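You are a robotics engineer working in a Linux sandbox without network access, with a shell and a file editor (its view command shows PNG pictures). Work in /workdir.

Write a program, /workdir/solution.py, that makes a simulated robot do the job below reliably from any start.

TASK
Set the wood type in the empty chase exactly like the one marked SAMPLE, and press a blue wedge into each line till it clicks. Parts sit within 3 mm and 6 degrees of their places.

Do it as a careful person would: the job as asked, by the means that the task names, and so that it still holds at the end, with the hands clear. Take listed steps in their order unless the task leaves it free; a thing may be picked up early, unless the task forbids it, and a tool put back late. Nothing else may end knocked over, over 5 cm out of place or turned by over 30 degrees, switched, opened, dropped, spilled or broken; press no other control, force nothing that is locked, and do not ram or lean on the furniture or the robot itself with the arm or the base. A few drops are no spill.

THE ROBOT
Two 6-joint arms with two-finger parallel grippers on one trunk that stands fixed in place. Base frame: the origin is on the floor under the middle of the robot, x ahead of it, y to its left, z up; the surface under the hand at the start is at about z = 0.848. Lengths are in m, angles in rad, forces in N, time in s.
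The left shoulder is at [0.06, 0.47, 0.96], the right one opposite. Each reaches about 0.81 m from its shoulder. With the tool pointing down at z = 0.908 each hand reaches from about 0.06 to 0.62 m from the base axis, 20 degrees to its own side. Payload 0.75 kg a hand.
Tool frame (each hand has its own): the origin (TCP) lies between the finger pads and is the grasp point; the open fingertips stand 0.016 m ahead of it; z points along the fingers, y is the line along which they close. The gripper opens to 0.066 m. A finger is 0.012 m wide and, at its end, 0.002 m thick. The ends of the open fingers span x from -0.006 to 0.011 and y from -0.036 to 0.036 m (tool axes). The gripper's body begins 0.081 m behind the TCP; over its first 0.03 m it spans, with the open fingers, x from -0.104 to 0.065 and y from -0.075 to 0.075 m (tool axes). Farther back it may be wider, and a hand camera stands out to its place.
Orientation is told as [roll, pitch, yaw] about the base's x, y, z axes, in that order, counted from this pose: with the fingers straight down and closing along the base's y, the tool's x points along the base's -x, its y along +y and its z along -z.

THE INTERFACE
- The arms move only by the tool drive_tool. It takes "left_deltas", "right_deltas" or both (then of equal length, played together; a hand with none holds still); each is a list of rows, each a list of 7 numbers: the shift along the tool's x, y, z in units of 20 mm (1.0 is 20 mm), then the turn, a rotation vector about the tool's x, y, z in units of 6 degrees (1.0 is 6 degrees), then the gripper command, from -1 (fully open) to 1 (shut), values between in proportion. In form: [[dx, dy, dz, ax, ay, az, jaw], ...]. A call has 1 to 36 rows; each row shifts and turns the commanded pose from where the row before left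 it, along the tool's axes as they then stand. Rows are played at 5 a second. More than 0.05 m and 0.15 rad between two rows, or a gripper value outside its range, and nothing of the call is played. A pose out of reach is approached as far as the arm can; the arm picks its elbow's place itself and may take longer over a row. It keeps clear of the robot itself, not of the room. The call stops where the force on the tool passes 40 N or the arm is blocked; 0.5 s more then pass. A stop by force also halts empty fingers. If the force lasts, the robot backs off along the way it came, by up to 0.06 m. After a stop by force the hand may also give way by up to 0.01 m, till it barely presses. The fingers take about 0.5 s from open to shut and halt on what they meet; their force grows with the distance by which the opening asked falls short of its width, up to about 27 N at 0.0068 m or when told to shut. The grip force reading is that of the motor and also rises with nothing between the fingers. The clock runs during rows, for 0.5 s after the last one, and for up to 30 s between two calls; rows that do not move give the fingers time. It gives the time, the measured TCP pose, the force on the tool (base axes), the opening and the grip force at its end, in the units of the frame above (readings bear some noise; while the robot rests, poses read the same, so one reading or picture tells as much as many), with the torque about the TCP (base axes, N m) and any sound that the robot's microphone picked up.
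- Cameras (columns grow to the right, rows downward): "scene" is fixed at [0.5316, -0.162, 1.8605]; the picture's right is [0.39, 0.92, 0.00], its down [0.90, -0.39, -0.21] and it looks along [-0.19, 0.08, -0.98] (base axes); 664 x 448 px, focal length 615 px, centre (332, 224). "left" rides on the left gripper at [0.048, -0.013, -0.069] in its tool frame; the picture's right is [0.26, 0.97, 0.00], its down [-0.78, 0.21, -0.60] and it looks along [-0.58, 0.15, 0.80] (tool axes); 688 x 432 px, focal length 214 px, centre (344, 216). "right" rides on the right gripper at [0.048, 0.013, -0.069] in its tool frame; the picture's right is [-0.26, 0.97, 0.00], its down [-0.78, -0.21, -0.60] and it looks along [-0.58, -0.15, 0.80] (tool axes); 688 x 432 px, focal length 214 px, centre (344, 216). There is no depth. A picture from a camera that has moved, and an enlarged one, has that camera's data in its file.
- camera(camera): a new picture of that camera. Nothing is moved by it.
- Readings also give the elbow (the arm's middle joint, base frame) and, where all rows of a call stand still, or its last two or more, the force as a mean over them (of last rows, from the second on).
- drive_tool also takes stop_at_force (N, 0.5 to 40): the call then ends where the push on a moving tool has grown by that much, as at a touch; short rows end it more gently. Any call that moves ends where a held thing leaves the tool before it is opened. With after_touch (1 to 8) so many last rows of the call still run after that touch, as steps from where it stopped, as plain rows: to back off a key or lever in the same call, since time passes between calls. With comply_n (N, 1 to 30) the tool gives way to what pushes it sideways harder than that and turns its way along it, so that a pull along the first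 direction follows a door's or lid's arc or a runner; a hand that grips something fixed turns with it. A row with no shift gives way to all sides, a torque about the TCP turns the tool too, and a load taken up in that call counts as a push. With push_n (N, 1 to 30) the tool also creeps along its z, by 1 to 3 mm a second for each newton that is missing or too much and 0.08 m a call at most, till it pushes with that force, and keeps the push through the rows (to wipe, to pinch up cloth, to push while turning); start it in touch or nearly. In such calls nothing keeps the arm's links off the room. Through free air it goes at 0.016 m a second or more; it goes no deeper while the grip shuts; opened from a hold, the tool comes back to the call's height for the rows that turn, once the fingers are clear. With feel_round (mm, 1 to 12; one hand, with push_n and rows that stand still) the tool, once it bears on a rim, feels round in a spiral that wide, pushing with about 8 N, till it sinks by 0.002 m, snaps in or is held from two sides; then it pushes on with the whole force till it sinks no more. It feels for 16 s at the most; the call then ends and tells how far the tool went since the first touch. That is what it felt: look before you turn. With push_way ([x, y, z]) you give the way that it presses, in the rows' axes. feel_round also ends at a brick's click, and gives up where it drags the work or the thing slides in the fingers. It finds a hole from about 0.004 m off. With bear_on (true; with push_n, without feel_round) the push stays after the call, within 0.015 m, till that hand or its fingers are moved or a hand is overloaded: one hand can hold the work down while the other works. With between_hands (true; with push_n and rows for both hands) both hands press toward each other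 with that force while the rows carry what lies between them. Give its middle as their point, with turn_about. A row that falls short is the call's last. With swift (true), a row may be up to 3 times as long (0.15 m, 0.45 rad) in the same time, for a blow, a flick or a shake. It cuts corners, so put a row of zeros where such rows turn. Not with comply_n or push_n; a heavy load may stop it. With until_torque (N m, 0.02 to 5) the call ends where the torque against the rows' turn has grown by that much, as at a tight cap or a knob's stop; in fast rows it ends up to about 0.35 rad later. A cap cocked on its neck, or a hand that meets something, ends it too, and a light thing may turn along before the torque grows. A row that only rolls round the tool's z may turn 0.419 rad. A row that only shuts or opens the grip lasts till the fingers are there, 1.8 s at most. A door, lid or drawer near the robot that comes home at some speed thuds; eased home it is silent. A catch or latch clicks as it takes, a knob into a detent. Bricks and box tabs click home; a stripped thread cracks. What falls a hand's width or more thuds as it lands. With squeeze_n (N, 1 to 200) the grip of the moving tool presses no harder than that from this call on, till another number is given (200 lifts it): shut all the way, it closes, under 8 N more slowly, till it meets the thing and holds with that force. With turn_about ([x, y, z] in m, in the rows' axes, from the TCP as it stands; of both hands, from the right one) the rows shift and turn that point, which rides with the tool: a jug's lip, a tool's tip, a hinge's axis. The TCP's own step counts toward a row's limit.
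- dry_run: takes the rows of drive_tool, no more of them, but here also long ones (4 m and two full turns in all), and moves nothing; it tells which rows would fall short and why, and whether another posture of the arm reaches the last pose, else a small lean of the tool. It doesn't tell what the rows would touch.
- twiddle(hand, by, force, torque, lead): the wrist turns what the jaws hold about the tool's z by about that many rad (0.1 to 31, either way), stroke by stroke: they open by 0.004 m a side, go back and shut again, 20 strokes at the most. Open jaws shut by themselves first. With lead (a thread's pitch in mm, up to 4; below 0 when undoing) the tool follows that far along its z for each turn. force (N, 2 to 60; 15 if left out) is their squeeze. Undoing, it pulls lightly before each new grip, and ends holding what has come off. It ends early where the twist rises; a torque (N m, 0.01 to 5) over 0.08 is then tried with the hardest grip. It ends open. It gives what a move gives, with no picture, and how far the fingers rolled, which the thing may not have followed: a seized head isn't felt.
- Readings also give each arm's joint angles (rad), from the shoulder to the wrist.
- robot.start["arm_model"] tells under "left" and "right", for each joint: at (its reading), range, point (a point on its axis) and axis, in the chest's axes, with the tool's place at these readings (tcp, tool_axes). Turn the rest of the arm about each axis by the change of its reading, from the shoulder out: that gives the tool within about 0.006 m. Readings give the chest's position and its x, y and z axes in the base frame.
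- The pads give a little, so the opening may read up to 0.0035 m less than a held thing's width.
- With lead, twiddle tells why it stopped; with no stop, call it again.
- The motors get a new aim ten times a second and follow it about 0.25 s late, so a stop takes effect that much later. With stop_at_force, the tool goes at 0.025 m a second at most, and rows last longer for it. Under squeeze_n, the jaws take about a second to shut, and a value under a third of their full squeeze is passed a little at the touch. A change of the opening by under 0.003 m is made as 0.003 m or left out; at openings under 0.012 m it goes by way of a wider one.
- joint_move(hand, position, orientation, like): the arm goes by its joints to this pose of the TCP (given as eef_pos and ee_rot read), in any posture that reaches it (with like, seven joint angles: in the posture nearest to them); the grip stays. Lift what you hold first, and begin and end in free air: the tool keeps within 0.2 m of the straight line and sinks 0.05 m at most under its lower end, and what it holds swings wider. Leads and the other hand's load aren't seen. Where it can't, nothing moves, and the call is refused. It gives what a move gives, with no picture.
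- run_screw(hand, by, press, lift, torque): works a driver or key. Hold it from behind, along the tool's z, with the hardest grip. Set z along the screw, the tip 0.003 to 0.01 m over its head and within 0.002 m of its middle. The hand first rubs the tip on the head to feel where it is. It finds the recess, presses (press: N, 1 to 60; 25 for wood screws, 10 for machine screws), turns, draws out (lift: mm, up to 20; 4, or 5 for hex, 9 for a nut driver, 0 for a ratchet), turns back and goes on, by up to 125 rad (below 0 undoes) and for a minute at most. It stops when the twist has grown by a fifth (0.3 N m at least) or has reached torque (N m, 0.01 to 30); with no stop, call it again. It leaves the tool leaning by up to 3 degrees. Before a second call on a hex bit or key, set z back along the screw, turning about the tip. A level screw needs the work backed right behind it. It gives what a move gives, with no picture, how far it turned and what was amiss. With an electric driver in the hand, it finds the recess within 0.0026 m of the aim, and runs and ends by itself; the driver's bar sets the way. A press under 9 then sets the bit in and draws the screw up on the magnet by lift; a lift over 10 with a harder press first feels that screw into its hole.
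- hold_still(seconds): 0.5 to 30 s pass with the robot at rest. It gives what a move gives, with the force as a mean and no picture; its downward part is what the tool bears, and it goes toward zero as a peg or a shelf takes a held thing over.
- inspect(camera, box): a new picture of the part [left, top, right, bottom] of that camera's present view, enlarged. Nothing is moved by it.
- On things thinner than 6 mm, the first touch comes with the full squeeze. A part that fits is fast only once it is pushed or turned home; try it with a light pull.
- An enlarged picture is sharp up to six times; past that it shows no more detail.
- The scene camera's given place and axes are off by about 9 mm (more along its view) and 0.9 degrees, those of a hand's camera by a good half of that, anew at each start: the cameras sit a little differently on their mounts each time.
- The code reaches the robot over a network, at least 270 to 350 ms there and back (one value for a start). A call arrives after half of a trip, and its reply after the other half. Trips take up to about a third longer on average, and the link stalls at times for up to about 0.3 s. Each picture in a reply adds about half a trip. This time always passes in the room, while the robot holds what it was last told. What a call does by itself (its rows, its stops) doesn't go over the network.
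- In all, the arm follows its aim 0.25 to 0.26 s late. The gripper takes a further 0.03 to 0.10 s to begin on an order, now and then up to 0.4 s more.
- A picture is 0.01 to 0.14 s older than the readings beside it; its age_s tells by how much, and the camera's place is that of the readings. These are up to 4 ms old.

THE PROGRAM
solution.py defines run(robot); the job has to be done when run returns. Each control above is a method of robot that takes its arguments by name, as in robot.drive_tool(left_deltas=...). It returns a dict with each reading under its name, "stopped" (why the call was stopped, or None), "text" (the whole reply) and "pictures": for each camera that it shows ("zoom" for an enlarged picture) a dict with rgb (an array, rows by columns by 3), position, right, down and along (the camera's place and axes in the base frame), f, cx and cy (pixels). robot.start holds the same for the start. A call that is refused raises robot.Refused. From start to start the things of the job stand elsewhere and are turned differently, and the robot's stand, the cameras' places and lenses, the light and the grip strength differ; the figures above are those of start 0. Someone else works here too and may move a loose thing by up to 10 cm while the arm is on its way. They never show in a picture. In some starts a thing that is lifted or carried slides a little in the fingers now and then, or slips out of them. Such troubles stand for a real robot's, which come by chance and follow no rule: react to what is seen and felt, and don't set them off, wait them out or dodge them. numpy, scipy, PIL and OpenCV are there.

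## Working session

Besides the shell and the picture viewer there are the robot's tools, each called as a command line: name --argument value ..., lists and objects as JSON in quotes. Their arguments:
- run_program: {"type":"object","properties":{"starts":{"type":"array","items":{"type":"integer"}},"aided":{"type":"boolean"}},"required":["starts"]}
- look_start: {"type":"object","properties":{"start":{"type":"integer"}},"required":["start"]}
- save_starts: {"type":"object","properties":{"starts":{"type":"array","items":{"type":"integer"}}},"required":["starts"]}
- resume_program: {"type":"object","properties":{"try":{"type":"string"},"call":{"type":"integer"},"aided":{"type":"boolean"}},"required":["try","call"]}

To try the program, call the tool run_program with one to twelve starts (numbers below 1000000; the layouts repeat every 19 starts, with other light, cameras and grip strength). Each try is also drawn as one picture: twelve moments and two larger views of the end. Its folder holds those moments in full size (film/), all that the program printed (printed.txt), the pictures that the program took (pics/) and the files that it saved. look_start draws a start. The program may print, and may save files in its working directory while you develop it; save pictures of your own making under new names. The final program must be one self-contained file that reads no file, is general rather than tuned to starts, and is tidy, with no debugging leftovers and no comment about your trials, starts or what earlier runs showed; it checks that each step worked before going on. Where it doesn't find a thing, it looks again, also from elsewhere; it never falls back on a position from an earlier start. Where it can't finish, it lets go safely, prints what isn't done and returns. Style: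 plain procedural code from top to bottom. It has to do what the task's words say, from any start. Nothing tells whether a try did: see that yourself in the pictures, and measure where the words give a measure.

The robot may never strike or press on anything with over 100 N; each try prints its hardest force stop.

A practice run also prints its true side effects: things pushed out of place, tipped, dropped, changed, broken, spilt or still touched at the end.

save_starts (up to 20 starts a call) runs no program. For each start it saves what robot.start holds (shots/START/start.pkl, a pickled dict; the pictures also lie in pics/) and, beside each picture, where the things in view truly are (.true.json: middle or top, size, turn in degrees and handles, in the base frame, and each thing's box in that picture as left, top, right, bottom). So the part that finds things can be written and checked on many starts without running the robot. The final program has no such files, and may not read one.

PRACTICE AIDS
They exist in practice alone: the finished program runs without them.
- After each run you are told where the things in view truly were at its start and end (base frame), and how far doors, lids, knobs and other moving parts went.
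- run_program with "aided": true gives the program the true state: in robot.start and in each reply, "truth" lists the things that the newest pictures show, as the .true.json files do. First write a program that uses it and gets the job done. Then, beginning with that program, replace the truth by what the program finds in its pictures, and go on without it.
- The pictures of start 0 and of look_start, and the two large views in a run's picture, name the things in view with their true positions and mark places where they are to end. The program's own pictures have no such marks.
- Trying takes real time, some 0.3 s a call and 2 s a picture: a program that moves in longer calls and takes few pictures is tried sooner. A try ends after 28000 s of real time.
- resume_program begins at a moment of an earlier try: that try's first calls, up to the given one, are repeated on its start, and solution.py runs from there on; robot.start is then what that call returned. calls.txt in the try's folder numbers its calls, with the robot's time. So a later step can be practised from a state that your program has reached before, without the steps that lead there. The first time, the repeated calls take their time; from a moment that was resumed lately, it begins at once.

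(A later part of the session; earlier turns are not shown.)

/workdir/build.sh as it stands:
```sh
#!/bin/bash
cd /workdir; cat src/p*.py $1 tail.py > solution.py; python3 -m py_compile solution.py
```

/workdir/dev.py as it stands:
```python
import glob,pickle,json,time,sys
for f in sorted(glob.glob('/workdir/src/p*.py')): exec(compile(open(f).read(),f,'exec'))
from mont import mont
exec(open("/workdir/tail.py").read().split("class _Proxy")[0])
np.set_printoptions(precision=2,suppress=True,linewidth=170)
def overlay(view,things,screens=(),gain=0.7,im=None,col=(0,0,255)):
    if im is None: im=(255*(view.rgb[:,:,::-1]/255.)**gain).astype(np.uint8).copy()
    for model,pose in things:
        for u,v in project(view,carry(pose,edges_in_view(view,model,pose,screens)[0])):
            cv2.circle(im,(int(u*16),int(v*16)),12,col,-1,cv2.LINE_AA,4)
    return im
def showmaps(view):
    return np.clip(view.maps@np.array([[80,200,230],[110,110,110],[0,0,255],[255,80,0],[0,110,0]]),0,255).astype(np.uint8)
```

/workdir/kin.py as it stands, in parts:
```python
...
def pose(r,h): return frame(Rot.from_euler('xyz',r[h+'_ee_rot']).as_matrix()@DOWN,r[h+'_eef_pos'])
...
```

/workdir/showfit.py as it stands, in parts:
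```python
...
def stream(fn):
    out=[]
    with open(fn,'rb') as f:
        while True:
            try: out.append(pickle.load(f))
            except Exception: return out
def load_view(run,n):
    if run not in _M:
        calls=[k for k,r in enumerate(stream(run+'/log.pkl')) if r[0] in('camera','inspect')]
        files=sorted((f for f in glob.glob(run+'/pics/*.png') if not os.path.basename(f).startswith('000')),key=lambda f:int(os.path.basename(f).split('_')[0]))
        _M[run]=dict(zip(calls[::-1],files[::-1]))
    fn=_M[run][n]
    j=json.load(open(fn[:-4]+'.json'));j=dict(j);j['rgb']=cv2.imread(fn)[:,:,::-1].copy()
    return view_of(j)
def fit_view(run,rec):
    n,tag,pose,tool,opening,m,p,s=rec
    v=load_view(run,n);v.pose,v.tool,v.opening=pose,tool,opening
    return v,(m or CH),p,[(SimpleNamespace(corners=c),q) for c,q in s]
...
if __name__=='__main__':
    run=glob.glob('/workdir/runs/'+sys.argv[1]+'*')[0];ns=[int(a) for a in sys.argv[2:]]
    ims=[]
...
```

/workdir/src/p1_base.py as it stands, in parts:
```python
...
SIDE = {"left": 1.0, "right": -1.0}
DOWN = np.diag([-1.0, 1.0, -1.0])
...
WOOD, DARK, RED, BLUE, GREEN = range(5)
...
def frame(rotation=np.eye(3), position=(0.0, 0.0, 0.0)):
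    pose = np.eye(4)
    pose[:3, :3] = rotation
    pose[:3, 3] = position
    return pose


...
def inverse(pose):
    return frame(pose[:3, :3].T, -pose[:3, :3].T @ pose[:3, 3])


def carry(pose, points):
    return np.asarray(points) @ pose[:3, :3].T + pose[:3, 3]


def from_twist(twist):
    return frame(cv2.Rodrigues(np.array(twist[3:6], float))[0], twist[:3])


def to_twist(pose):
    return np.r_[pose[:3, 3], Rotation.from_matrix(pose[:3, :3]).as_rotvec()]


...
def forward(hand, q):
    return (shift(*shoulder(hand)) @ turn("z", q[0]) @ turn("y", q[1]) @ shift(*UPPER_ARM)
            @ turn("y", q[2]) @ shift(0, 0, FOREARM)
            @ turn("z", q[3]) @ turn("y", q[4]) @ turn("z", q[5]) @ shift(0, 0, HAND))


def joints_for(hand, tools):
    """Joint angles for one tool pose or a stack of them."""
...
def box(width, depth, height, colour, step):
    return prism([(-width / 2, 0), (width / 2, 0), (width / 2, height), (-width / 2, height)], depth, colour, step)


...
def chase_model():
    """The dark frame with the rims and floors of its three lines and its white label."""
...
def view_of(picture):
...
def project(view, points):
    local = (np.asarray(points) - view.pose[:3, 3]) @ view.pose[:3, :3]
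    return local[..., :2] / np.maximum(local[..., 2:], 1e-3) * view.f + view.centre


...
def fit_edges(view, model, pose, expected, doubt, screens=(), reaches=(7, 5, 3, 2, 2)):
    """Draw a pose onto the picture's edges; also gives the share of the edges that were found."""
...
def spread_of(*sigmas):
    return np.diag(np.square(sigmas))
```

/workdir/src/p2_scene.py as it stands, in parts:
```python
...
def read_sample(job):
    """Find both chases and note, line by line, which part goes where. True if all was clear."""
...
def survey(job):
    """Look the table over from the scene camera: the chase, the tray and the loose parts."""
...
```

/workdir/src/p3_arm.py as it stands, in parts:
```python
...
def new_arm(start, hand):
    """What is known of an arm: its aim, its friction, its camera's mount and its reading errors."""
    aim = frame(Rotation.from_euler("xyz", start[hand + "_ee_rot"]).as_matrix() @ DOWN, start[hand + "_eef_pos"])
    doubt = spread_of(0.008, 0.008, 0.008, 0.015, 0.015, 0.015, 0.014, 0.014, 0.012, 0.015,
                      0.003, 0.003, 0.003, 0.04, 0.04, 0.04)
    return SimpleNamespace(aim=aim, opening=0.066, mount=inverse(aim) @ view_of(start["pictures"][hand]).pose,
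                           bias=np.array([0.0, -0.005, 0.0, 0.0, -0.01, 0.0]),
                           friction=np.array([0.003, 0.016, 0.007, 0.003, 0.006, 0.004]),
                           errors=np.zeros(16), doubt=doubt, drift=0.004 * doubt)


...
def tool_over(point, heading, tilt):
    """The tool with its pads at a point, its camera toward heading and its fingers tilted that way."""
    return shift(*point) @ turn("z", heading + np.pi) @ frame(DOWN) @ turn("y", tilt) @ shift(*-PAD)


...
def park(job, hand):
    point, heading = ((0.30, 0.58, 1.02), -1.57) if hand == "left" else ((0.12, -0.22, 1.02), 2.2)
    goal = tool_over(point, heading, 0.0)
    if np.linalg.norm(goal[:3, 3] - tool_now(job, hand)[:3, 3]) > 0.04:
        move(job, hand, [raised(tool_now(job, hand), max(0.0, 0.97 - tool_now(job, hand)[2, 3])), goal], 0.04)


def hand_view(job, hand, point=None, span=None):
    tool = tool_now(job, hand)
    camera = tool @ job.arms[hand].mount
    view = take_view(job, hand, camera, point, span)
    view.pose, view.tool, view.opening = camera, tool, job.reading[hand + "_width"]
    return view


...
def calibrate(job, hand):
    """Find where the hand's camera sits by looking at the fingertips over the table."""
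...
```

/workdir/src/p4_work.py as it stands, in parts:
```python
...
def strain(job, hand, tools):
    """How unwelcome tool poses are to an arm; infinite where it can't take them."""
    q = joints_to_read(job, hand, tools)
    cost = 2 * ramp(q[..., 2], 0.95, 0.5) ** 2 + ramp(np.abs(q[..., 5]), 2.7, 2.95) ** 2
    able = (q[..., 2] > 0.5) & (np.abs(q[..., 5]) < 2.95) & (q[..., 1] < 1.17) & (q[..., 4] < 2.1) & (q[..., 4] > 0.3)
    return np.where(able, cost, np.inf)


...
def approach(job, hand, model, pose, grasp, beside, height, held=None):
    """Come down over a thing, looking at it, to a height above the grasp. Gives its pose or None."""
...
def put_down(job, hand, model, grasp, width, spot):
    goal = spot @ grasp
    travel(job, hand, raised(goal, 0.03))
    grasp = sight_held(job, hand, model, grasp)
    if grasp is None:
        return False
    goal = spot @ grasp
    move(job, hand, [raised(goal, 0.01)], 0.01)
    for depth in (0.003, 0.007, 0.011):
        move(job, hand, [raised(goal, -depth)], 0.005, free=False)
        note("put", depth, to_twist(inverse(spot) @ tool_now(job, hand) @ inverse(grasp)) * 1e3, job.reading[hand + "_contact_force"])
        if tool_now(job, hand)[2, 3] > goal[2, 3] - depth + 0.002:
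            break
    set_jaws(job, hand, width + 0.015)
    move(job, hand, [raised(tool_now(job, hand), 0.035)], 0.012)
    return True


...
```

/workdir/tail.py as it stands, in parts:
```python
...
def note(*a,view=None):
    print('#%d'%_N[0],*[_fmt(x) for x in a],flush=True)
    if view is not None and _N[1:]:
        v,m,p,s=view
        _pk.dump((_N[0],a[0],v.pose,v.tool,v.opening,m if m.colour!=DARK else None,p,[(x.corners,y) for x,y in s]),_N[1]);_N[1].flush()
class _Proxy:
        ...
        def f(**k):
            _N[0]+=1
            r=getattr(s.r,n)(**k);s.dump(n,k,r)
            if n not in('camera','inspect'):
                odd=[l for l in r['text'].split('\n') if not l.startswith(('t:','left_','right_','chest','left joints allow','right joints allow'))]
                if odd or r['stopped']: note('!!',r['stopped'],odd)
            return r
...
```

View /workdir/v/f.png

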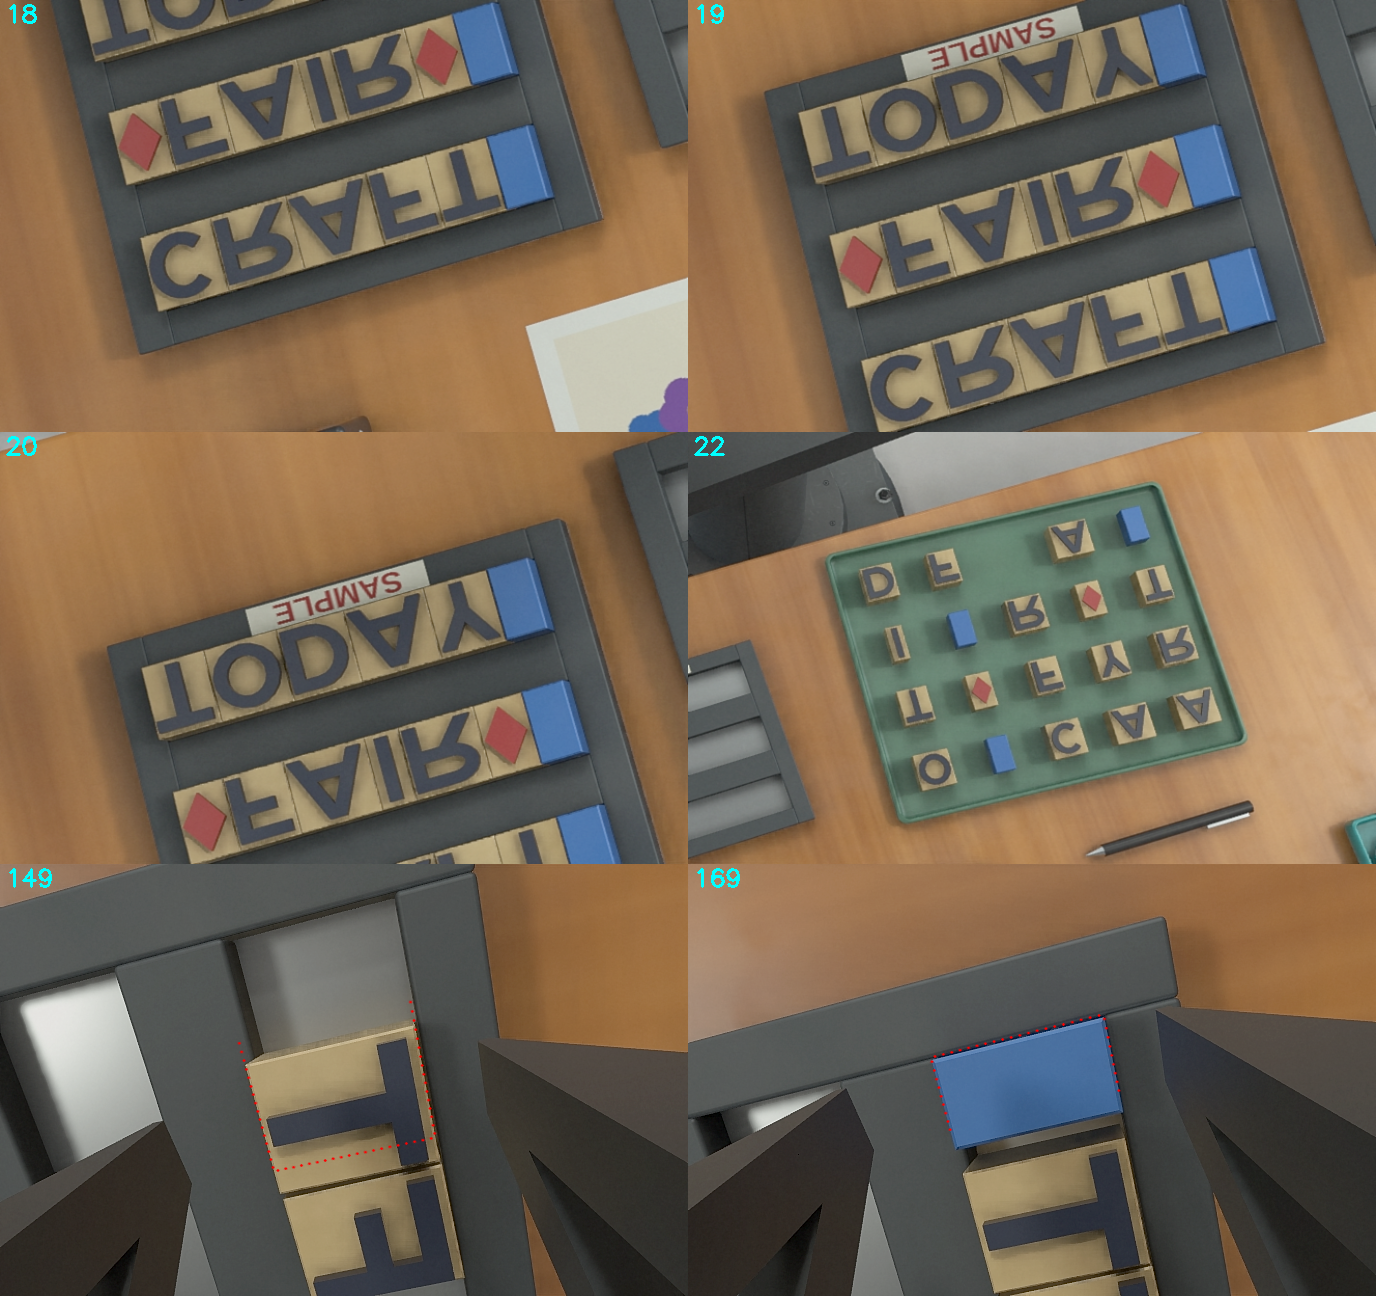

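```bash
cd /workdir && cat > x_dims.py <<'EOF'
def run(robot):
    job = SimpleNamespace(robot=robot, reading=robot.start, clicks=0, frame=chase_model(), table=0.85,
                          scene_pose=view_of(robot.start["pictures"]["scene"]).pose,
                          arms={hand: new_arm(robot.start, hand) for hand in SIDE})
    park(job,'left')
    calibrate(job,'right');park(job,'right')
    read_sample(job);survey(job)
    hand='right'
    W=[p for p in job.loose if p[0].colour==BLUE]
    w=min(W,key=lambda p:np.linalg.norm(p[1][:2,3]-[0.38,0.06]))
    for part in [min(job.loose,key=lambda p:np.linalg.norm(p[1][:2,3]-c)) for c in ([0.4295,0.0],[0.32,0.01])]:
        grasp=tool_over((0,0,0.017),0,0.26)
        grasp=min([tool_over((0,0,0.017),h,0.26) for h in (0,np.pi)],key=lambda g:strain(job,hand,part[1]@g))
        job.arms[hand].opening=0.066
        approach(job,hand,part[0],part[1],grasp,[o for o in job.loose if o is not part],0.03)
        for o in sorted(job.loose,key=lambda o:np.linalg.norm(o[1][:3,3]-part[1][:3,3]))[:9]:
            v=hand_view(job,hand,carry(o[1],[0,0,0.011]),0.06)
            note('o',view=(v,o[0],o[1],()))
EOF
./build.sh x_dims.py
```

```text
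(no output)
```

run_program --starts '[0]'

```text
start 0: the program ran to its end; ended at 51 s after 49 calls; force stops 0; side effects: none; picture: runs/007_start0/film.png
truly, at the start (base frame, m): empty type chase middle [0.404, -0.206, 0.856], turned -94.0 degrees; letter c block middle [0.507, 0.087, 0.864], turned -99.0 degrees; letter r block middle [0.396, 0.104, 0.864], turned -99.0 degrees; letter a block middle [0.524, 0.193, 0.864], turned -99.0 degrees; letter f block middle [0.452, 0.095, 0.864], turned -99.0 degrees; letter t block middle [0.413, 0.21, 0.864], turned -99.0 degrees; diamond ornament block middle [0.444, 0.042, 0.864], turned -99.0 degrees; letter f block middle [0.333, 0.059, 0.864], turned -99.0 degrees; letter a block middle [0.515, 0.14, 0.864], turned -99.0 degrees; letter i block middle [0.38, -0.003, 0.864], turned -99.0 degrees; letter r block middle [0.468, 0.202, 0.864], turned -99.0 degrees; diamond ornament block middle [0.405, 0.157, 0.864], turned -99.0 degrees; letter t block middle [0.435, -0.012, 0.864], turned -99.0 degrees; letter o block middle [0.491, -0.02, 0.864], turned -99.0 degrees; letter d block middle [0.325, 0.005, 0.864], turned -99.0 degrees; letter a block middle [0.349, 0.165, 0.864], turned -99.0 degrees
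truly, at the end (base frame, m): empty type chase middle [0.404, -0.206, 0.856], turned -94.0 degrees; letter c block middle [0.507, 0.087, 0.864], turned -99.0 degrees; letter r block middle [0.396, 0.104, 0.864], turned -99.0 degrees; letter a block middle [0.524, 0.193, 0.864], turned -99.0 degrees; letter f block middle [0.452, 0.095, 0.864], turned -99.0 degrees; letter t block middle [0.413, 0.21, 0.864], turned -99.0 degrees; diamond ornament block middle [0.444, 0.042, 0.864], turned -99.0 degrees; letter f block middle [0.333, 0.059, 0.864], turned -99.0 degrees; letter a block middle [0.515, 0.14, 0.864], turned -99.0 degrees; letter i block middle [0.38, -0.003, 0.864], turned -99.0 degrees; letter r block middle [0.468, 0.202, 0.864], turned -99.0 degrees; diamond ornament block middle [0.405, 0.157, 0.864], turned -99.0 degrees; letter t block middle [0.435, -0.012, 0.864], turned -99.0 degrees; letter o block middle [0.491, -0.02, 0.864], turned -99.0 degrees; letter d block middle [0.325, 0.005, 0.864], turned -99.0 degrees; letter a block middle [0.349, 0.165, 0.864], turned -99.0 degrees
#7 mount right [0.2 3.1 2.8 0.1 -0.8 0.8] 0.49
#10 mount right [0.3 3.3 2.6 0.5 -0.9 1.7] 0.50
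#13 mount right [0.3 3.4 2.5 0.9 -0.8 1.9] 0.50
#16 mount right [0.4 4.8 1.2 0.6 -1.2 -1.3] 0.99
#27 sight right 24.00 blur 16.24 [11.4 6.9 10.6 7.7 -4.9 16.7] 1.00 0.98
#29 sight right 24.00 blur 2.55 [1.2 2.3 0.0 -3.4 4.3 -4.2] 0.98 0.98
#30 o
#31 o
#32 o
#33 o
#34 o
#35 o
#36 o
#37 o
#38 o
#40 sight right 26.50 blur 2.40 [2.1 1.4 -0.2 -5.6 1.3 20.6] 0.95 0.93
#41 o
#42 o
#43 o
#44 o
#45 o
#46 o
#47 o
#48 o
#49 o
#49 cpu 6.39
```

```bash
cd /workdir && python3 showfit.py 007 31 32 33 34 35 36 42 43 44 45 46 47
```

```text
(no output)
```

View /workdir/v/f.png

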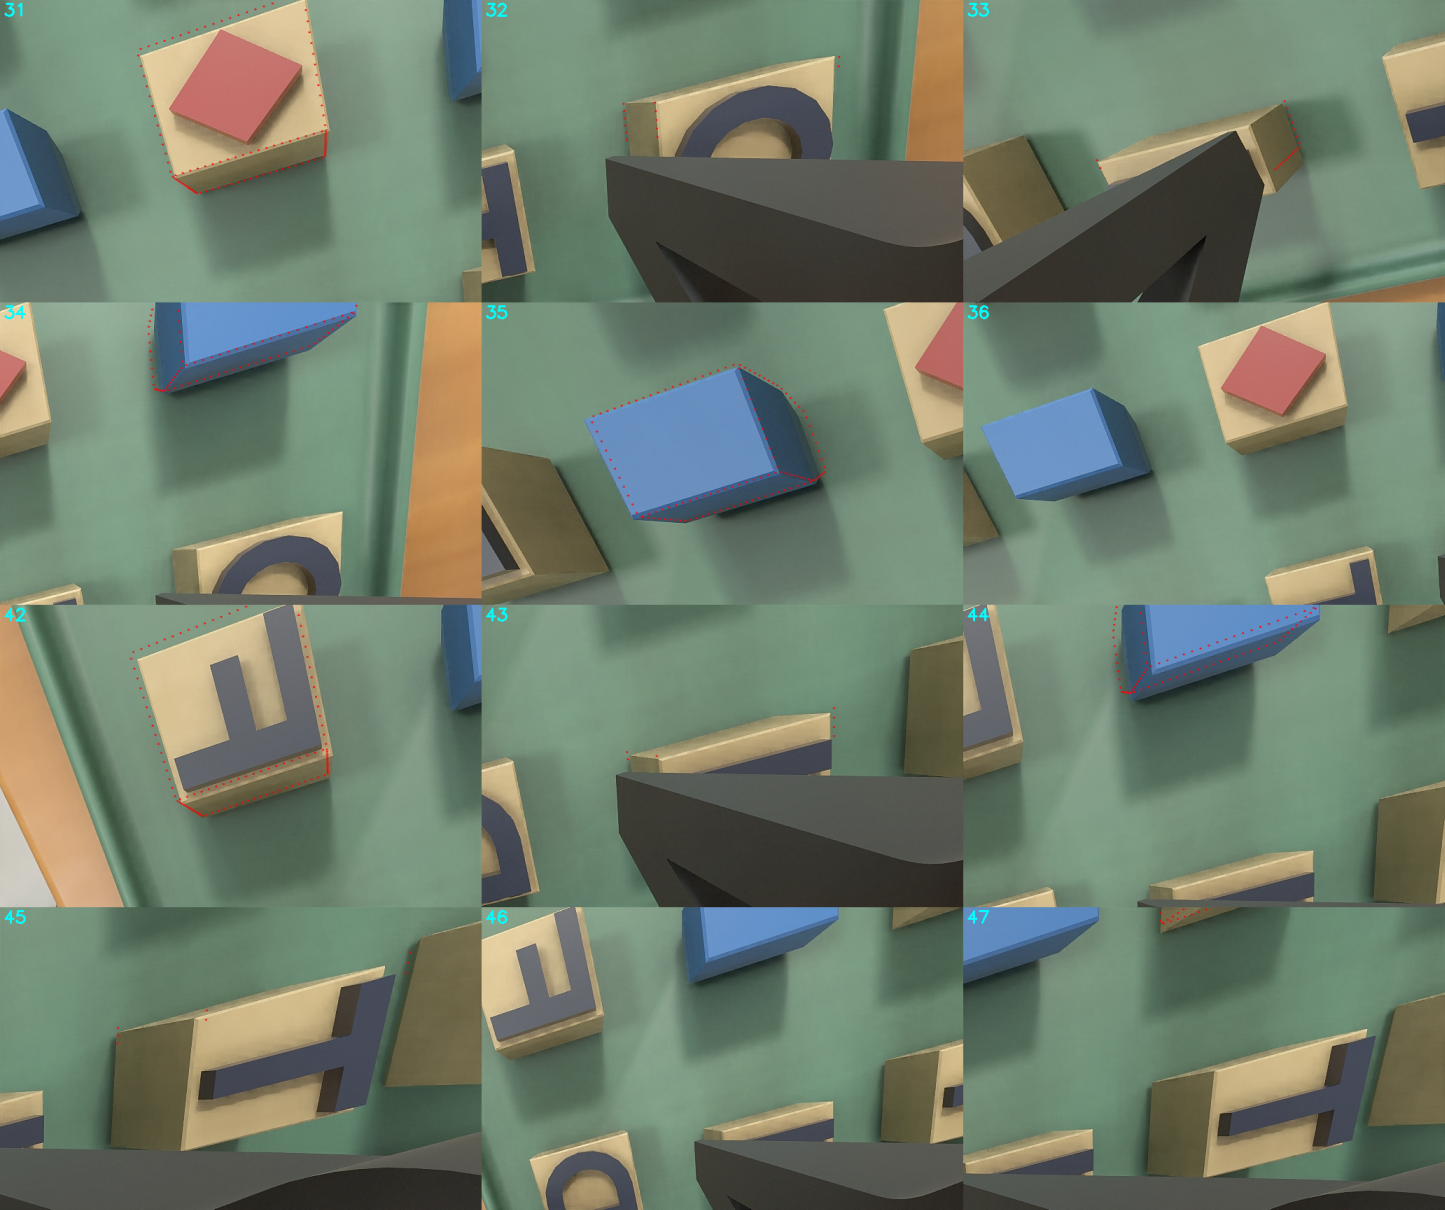

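```bash
cd /workdir && cat > a8.py <<'EOF'
import sys; sys.argv=['x']
exec(open('showfit.py').read().split("if __name__")[0])
run='runs/007_start0';recs={r[0]:r for r in stream(run+'/fits.pkl')}
P=[]
for n,w in ((29,0.024),(31,0.019)):
  for H in (0.020,):
    v,m,p,s=fit_view(run,recs[n]);m2=box(w,0.030,H,WOOD,0.001)
    d=spread_of(.004,.004,.004,.02,.02,.05)
    q,sh=fit_edges(v,m2,p,p,d,(),reaches=(20,12,7,5,3,2,2));print(n,H,to_twist(inverse(p)@q)*1e3,sh,q[2,3]*1e3)
v,m,p,s=fit_view(run,recs[35])
im=cv2.resize(overlay(v,[],gain=0.6)[60:350,120:520],None,fx=3.5,fy=3.5,interpolation=cv2.INTER_CUBIC)
cv2.imwrite('v/f.png',im)
EOF
python3 a8.py
```

```text
29 0.02 [-0.03  0.04  1.02  2.18  1.77  0.28] 0.9871794871794872 845.8801549063222
31 0.02 [ 0.09  0.64 -0.81 38.12  4.63 15.93] 0.7844311377245509 844.0239394859688
```

View /workdir/v/f.png

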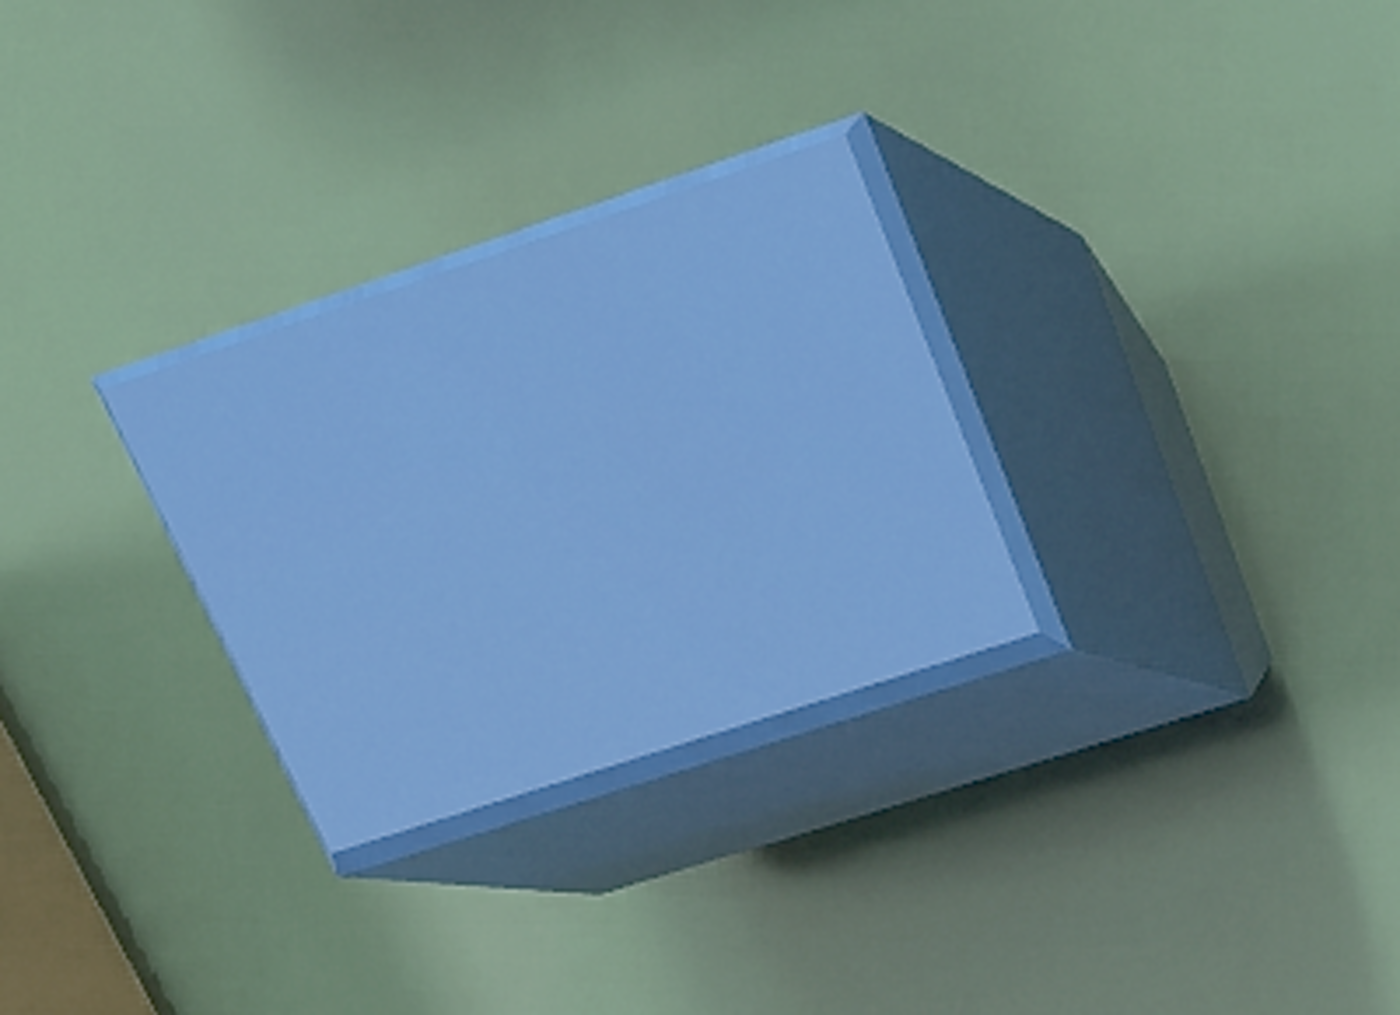

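```bash
cd /workdir && cat >> a8.py <<'EOF'
from scipy.optimize import least_squares
px=lambda a:np.array(a)/3.5+[120,60]+(0.5/3.5-0.5)
eye=carry(inverse(p),v.pose[:3,3]);print('eye',eye*1e3);sx,sy=np.sign(eye[:2])
def res(x):
    W,H,c,T,fx,fy,cz=x[6:]*1e-3;B=0.030
    pts=[((sx*W/2,sy*B/2,H-cz),(1072,650)),((-sx*W/2,sy*B/2,H-cz),(864,112)),((sx*W/2,-sy*B/2,H-cz),(338,876)),((-sx*W/2,-sy*B/2,H-cz),(93,378)),
     ((sx*(W/2-c),sy*(B/2-c),H),(1039,632)),((-sx*(W/2-c),sy*(B/2-c),H),(846,134)),((sx*(W/2-c),-sy*(B/2-c),H),(331,852)),
     ((sx*W/2,sy*B/2,T),(1250,696)),((-sx*W/2,sy*B/2,T),(1082,235)),((sx*W/2,-sy*B/2,T),(602,894)),
     ((sx*fx/2,sy*fy/2,0),(1272,662)),((-sx*fx/2,sy*fy/2,0),(1165,360))]
    a=np.array([q[0] for q in pts]);b=px([q[1] for q in pts])
    return np.r_[(project(v,carry(p@from_twist(x[:6]*1e-3),a))-b).ravel(),x[3:5]/10,(x[2]-1)/0.5]
r=least_squares(res,np.r_[np.zeros(6),16.5,21.5,1,8,11,28,1]);print(r.x,r.fun)
EOF
python3 a8.py
```

```text
29 0.02 [-0.03  0.04  1.02  2.18  1.77  0.28] 0.9871794871794872 845.8801549063222
31 0.02 [ 0.09  0.64 -0.81 38.12  4.63 15.93] 0.7844311377245509 844.0239394859688
eye [-34.54 -64.89 126.76]
[ -0.83  -0.4    1.74  22.18 -10.25  -5.68  16.04  22.78   0.58   7.56  11.28  27.03   0.62] [-0.67 -0.31 -0.39  0.32  0.65 -0.47  0.13 -0.29 -0.06  0.24 -0.5  -0.14  0.49  0.03  0.02 -0.09 -0.1  -0.21  0.21 -0.54  0.47  0.63 -0.02  0.75  2.22 -1.02  1.49]
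```

```bash
cd /workdir && cat > an.py <<'EOF'
import sys
exec(open('/workdir/showfit.py').read().split("if __name__")[0])
def jac(hand,q):
    T=forward(hand,q);J=[]
    for d in 1e-6*np.eye(6):
        t=to_twist(inverse(T)@forward(hand,q+d))/1e-6;J.append(np.r_[T[:3,:3]@t[:3],T[:3,:3]@t[3:]])
    return np.array(J).T
def pose_of(r,h): return frame(Rotation.from_euler("xyz", r[h+"_ee_rot"]).as_matrix()@DOWN,r[h+"_eef_pos"])
def track(run,h):
    L=stream(glob.glob('/workdir/runs/'+run+'*')[0]+'/log.pkl');aim=pose_of(L[0][2],h);out=[]
    for n,(name,k,r) in enumerate(L):
        if h+'_deltas' in k:
            for row in k[h+'_deltas']: aim=aim@from_twist(np.array(row[:6])*np.repeat([0.02,np.radians(6)],3))
            q=joints_for(h,pose_of(r,h));qa=joints_for(h,aim)
            out.append(SimpleNamespace(n=n,q=q,qa=qa,aim=aim,r=r,k=k,tau=jac(h,q).T@np.r_[r[h+'_contact_force'],r[h+'_torque']]))
    return out
EOF
cat > a9.py <<'EOF'
exec(open('an.py').read())
for h in ('right','left'):
    o=track('006',h);D=np.array([x.qa-x.q for x in o]);T=np.array([x.tau for x in o])
    for j in range(6):
        c=np.polyfit(D[:,j],T[:,j],1);print(h,j,c,np.corrcoef(D[:,j],T[:,j])[0,1],D[:,j].std()*1e3,T[:,j].std())
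    for x in o[:45 if h=='right' else 0]: print(x.n,(x.qa-x.q)*1e3,x.tau,x.q[2].round(2))
EOF
python3 a9.py
```

```text
right 0 [-54.55   0.03] -0.2659753024251969 3.7663272275043274 0.7724556168118208
right 1 [-39.4   -0.39] -0.39109632077846007 19.843129055998908 1.9991938033031453
right 2 [-216.72   -0.15] -0.6595920262979433 9.822019878150446 3.2271280518142054
right 3 [-1.44 -0.01] -0.034907999483975674 6.521231035639514 0.2682216235452161
right 4 [37.94 -0.41] 0.12363982441571851 7.072126534212334 2.1702132710232642
right 5 [-0.51 -0.  ] -0.0793141720347134 5.774561838821168 0.0373499015403778
8 [  6.63   8.81 -12.73 -14.37  -4.52  19.33] [ 1.35  0.65  3.71 -0.1   2.47 -0.04] 1.67
9 [  7.68   8.83 -13.18 -16.42  -4.41  20.71] [ 1.01  0.52  3.43 -0.23  2.32 -0.05] 1.67
11 [ 11.48   5.5   -9.23 -15.48  -4.44  10.81] [ 0.32  0.81  3.89 -0.46  2.52 -0.01] 1.64
12 [ 11.48   5.5   -9.23 -15.48  -4.44  10.81] [ 0.28  0.44  3.43 -0.42  2.46  0.01] 1.64
14 [  7.54  20.51 -12.9   -0.62   5.92   4.82] [-0.3   0.8   3.34 -0.09  1.18  0.02] 2.02
52 [-1.93  4.29 -3.8  -0.83  4.27  6.64] [ 1.15  3.05  4.52  0.04  4.44 -0.06] 0.42
54 [ -0.43 -44.21  19.46  -1.19 -13.     2.09] [-1.   -1.67 -5.53  0.08 -4.7  -0.04] 0.78
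56 [  0.2  -32.01  24.22  -0.72 -16.86  -1.6 ] [-0.89 -1.31 -3.88 -0.01 -3.15 -0.04] 0.79
57 [  0.2  -31.32  13.05  -2.24 -10.24   0.53] [-0.25 -1.65 -4.74  0.25 -3.78 -0.03] 0.81
58 [  1.22  -1.61  17.4   -2.81 -16.78   0.02] [ 0.63 -0.64  1.01  0.14  1.46 -0.01] 0.84
59 [  3.87 -38.84  15.36   4.98 -10.98  -4.25] [-1.31 -0.9  -4.72 -0.   -4.02 -0.05] 0.84
60 [ -2.64 -42.75  14.86   2.82  -8.83  -2.68] [-0.1   2.56  0.02 -0.15 -1.26  0.01] 0.84
61 [ -0.94 -45.03  14.67   2.58 -19.42  -3.75] [ 0.14  4.56  2.82 -0.38  0.7  -0.03] 0.84
62 [  0.84 -43.39  14.64   1.34 -13.41  -0.08] [-1.31 -0.94 -4.17  0.1  -3.46  0.04] 0.84
63 [  4.74 -39.62  -1.38  -4.94  -4.47   3.43] [-0.44  4.5   2.88 -0.39  0.66  0.02] 0.75
65 [ -2.71   2.63  15.19 -11.51 -14.58   2.76] [ 0.48 -1.71 -1.68  0.49 -0.03 -0.04] 1.78
68 [ -2.06   5.17  -4.15 -10.45  -2.23   7.86] [ 1.14 -0.09  3.   -0.39  2.04 -0.02] 1.72
69 [ -2.26   8.16   4.17 -11.64  -2.01   7.51] [ 0.15 -1.34 -1.48  0.54 -0.39  0.04] 1.74
70 [  0.42   6.36 -11.45 -14.8   -3.84  10.82] [ 1.41  0.75  3.91 -0.54  2.35 -0.01] 1.73
71 [  3.83 -26.89  11.3   -9.59 -14.6   -0.64] [-1.71  0.06 -3.02  0.37 -1.79  0.13] 1.81
72 [ -0.37 -22.41   0.02 -16.78   6.45   8.09] [-1.09  0.39 -3.75  0.46 -2.77  0.01] 1.84
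73 [ -0.73 -22.36  -0.5  -19.89  11.47  14.3 ] [-0.23 -0.71 -1.58  0.24 -0.47 -0.02] 1.84
74 [  4.38 -29.95  -8.98 -17.34  -0.21  10.3 ] [-0.5   2.91  1.95 -0.65 -0.14 -0.02] 1.78
77 [-2.46 -7.75  3.55 -1.26  5.79 -3.12] [-0.51 -0.04 -2.93 -0.34 -2.06 -0.01] 2.02
105 [ -3.41   3.83   7.04   2.73 -13.26  -2.48] [ 0.7   1.81  4.38  0.01  3.38 -0.01] 0.99
107 [  3.24   5.59  14.57   0.13 -10.41  -1.6 ] [ 0.09 -3.09 -2.58  0.08 -0.79 -0.02] 1.01
108 [  3.88 -31.03  16.52  -0.33  -7.79  -1.17] [-0.67 -0.35 -3.36 -0.15 -3.09  0.01] 1.01
109 [ 3.63  7.15 10.32 -1.34 -3.91 -3.44] [-0.34 -2.96 -2.55 -0.05 -0.78 -0.03] 1.05
110 [ 3.14  7.54  9.27 -0.26 -2.83 -0.48] [-0.03 -3.5  -3.14  0.11 -1.08 -0.03] 1.05
111 [  1.64 -36.14  -2.08  -0.56   0.22   0.08] [-0.02  3.64  2.19 -0.02  0.15  0.05] 0.96
113 [-2.99 14.3  -2.88 -8.01 -4.85  3.08] [ 0.32 -2.34 -2.2   0.34 -0.36 -0.01] 1.52
116 [ -4.8   12.25 -14.05  -6.94   3.75  -1.51] [ 1.13  1.26  4.42 -0.32  2.56 -0.01] 1.46
117 [ -1.98   9.68 -11.57 -12.11   3.95   2.32] [ 1.26  1.15  4.33 -0.3   2.54 -0.02] 1.45
118 [  6.23 -27.77   2.94 -15.62  -2.91   9.56] [-0.72 -0.08 -4.27  0.26 -2.74 -0.03] 1.56
119 [ -0.76 -27.86   4.16 -14.93  -0.5    6.98] [-0.78 -0.15 -4.3   0.17 -2.81 -0.01] 1.59
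120 [ -0.38 -26.77   2.7  -15.06  -0.26   7.5 ] [-0.78  0.32 -3.81  0.15 -2.71  0.02] 1.59
121 [  6.3  -26.24 -10.98 -14.02   4.33  10.17] [ 0.    2.99  2.21 -0.3   0.1  -0.01] 1.53
124 [-2.02 -1.07 -4.98  1.84 12.58 -2.5 ] [-0.31 -0.08 -2.93 -0.14 -2.16  0.  ] 2.03
128 [-0.36  9.02  1.9  -4.14 -6.09  2.56] [ 0.38 -1.15  0.41  0.04  1.1   0.  ] 0.98
130 [ 5.27  5.21 12.81 -5.33 -9.63  2.67] [ 0.05 -2.67 -2.2   0.12 -0.61 -0.04] 0.99
131 [  2.23 -30.84   9.29  -3.18  -4.21  -2.  ] [-0.97 -1.07 -4.78 -0.   -3.72 -0.03] 1.0
132 [ -3.02 -33.02   5.1   -1.54   4.69  -4.78] [-0.7  -0.81 -5.06  0.03 -4.43 -0.01] 1.0
133 [ -2.36 -32.56  -9.59  -3.53  -2.84  -4.31] [ 0.16  3.16  1.87 -0.07  0.44  0.04] 1.0
134 [ 0.35  4.15 13.77 -8.61 -6.36 -1.93] [ 0.27 -2.2  -1.87  0.24 -0.5   0.05] 1.03
135 [  4.93 -33.01  15.34  -7.56 -10.81   0.89] [-0.82 -1.36 -4.91  0.16 -3.65  0.04] 1.03
left 0 [15.04 -0.06] 0.19522968781108752 6.343875075414774 0.488607381213976
left 1 [-48.64   0.24] -0.3043822331453587 11.85700016558855 1.894928467526067
left 2 [-73.88   1.05] -0.3922274006300805 17.149820647471984 3.230454700668806
left 3 [-10.88   0.07] -0.3845007497506502 9.850758232212524 0.27869921920632723
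left 4 [-21.14   1.01] -0.10172710961692438 9.346280186221664 1.9422359927209787
left 5 [2.37 0.03] 0.5134065206648086 8.379917376991127 0.0387201515598648
```

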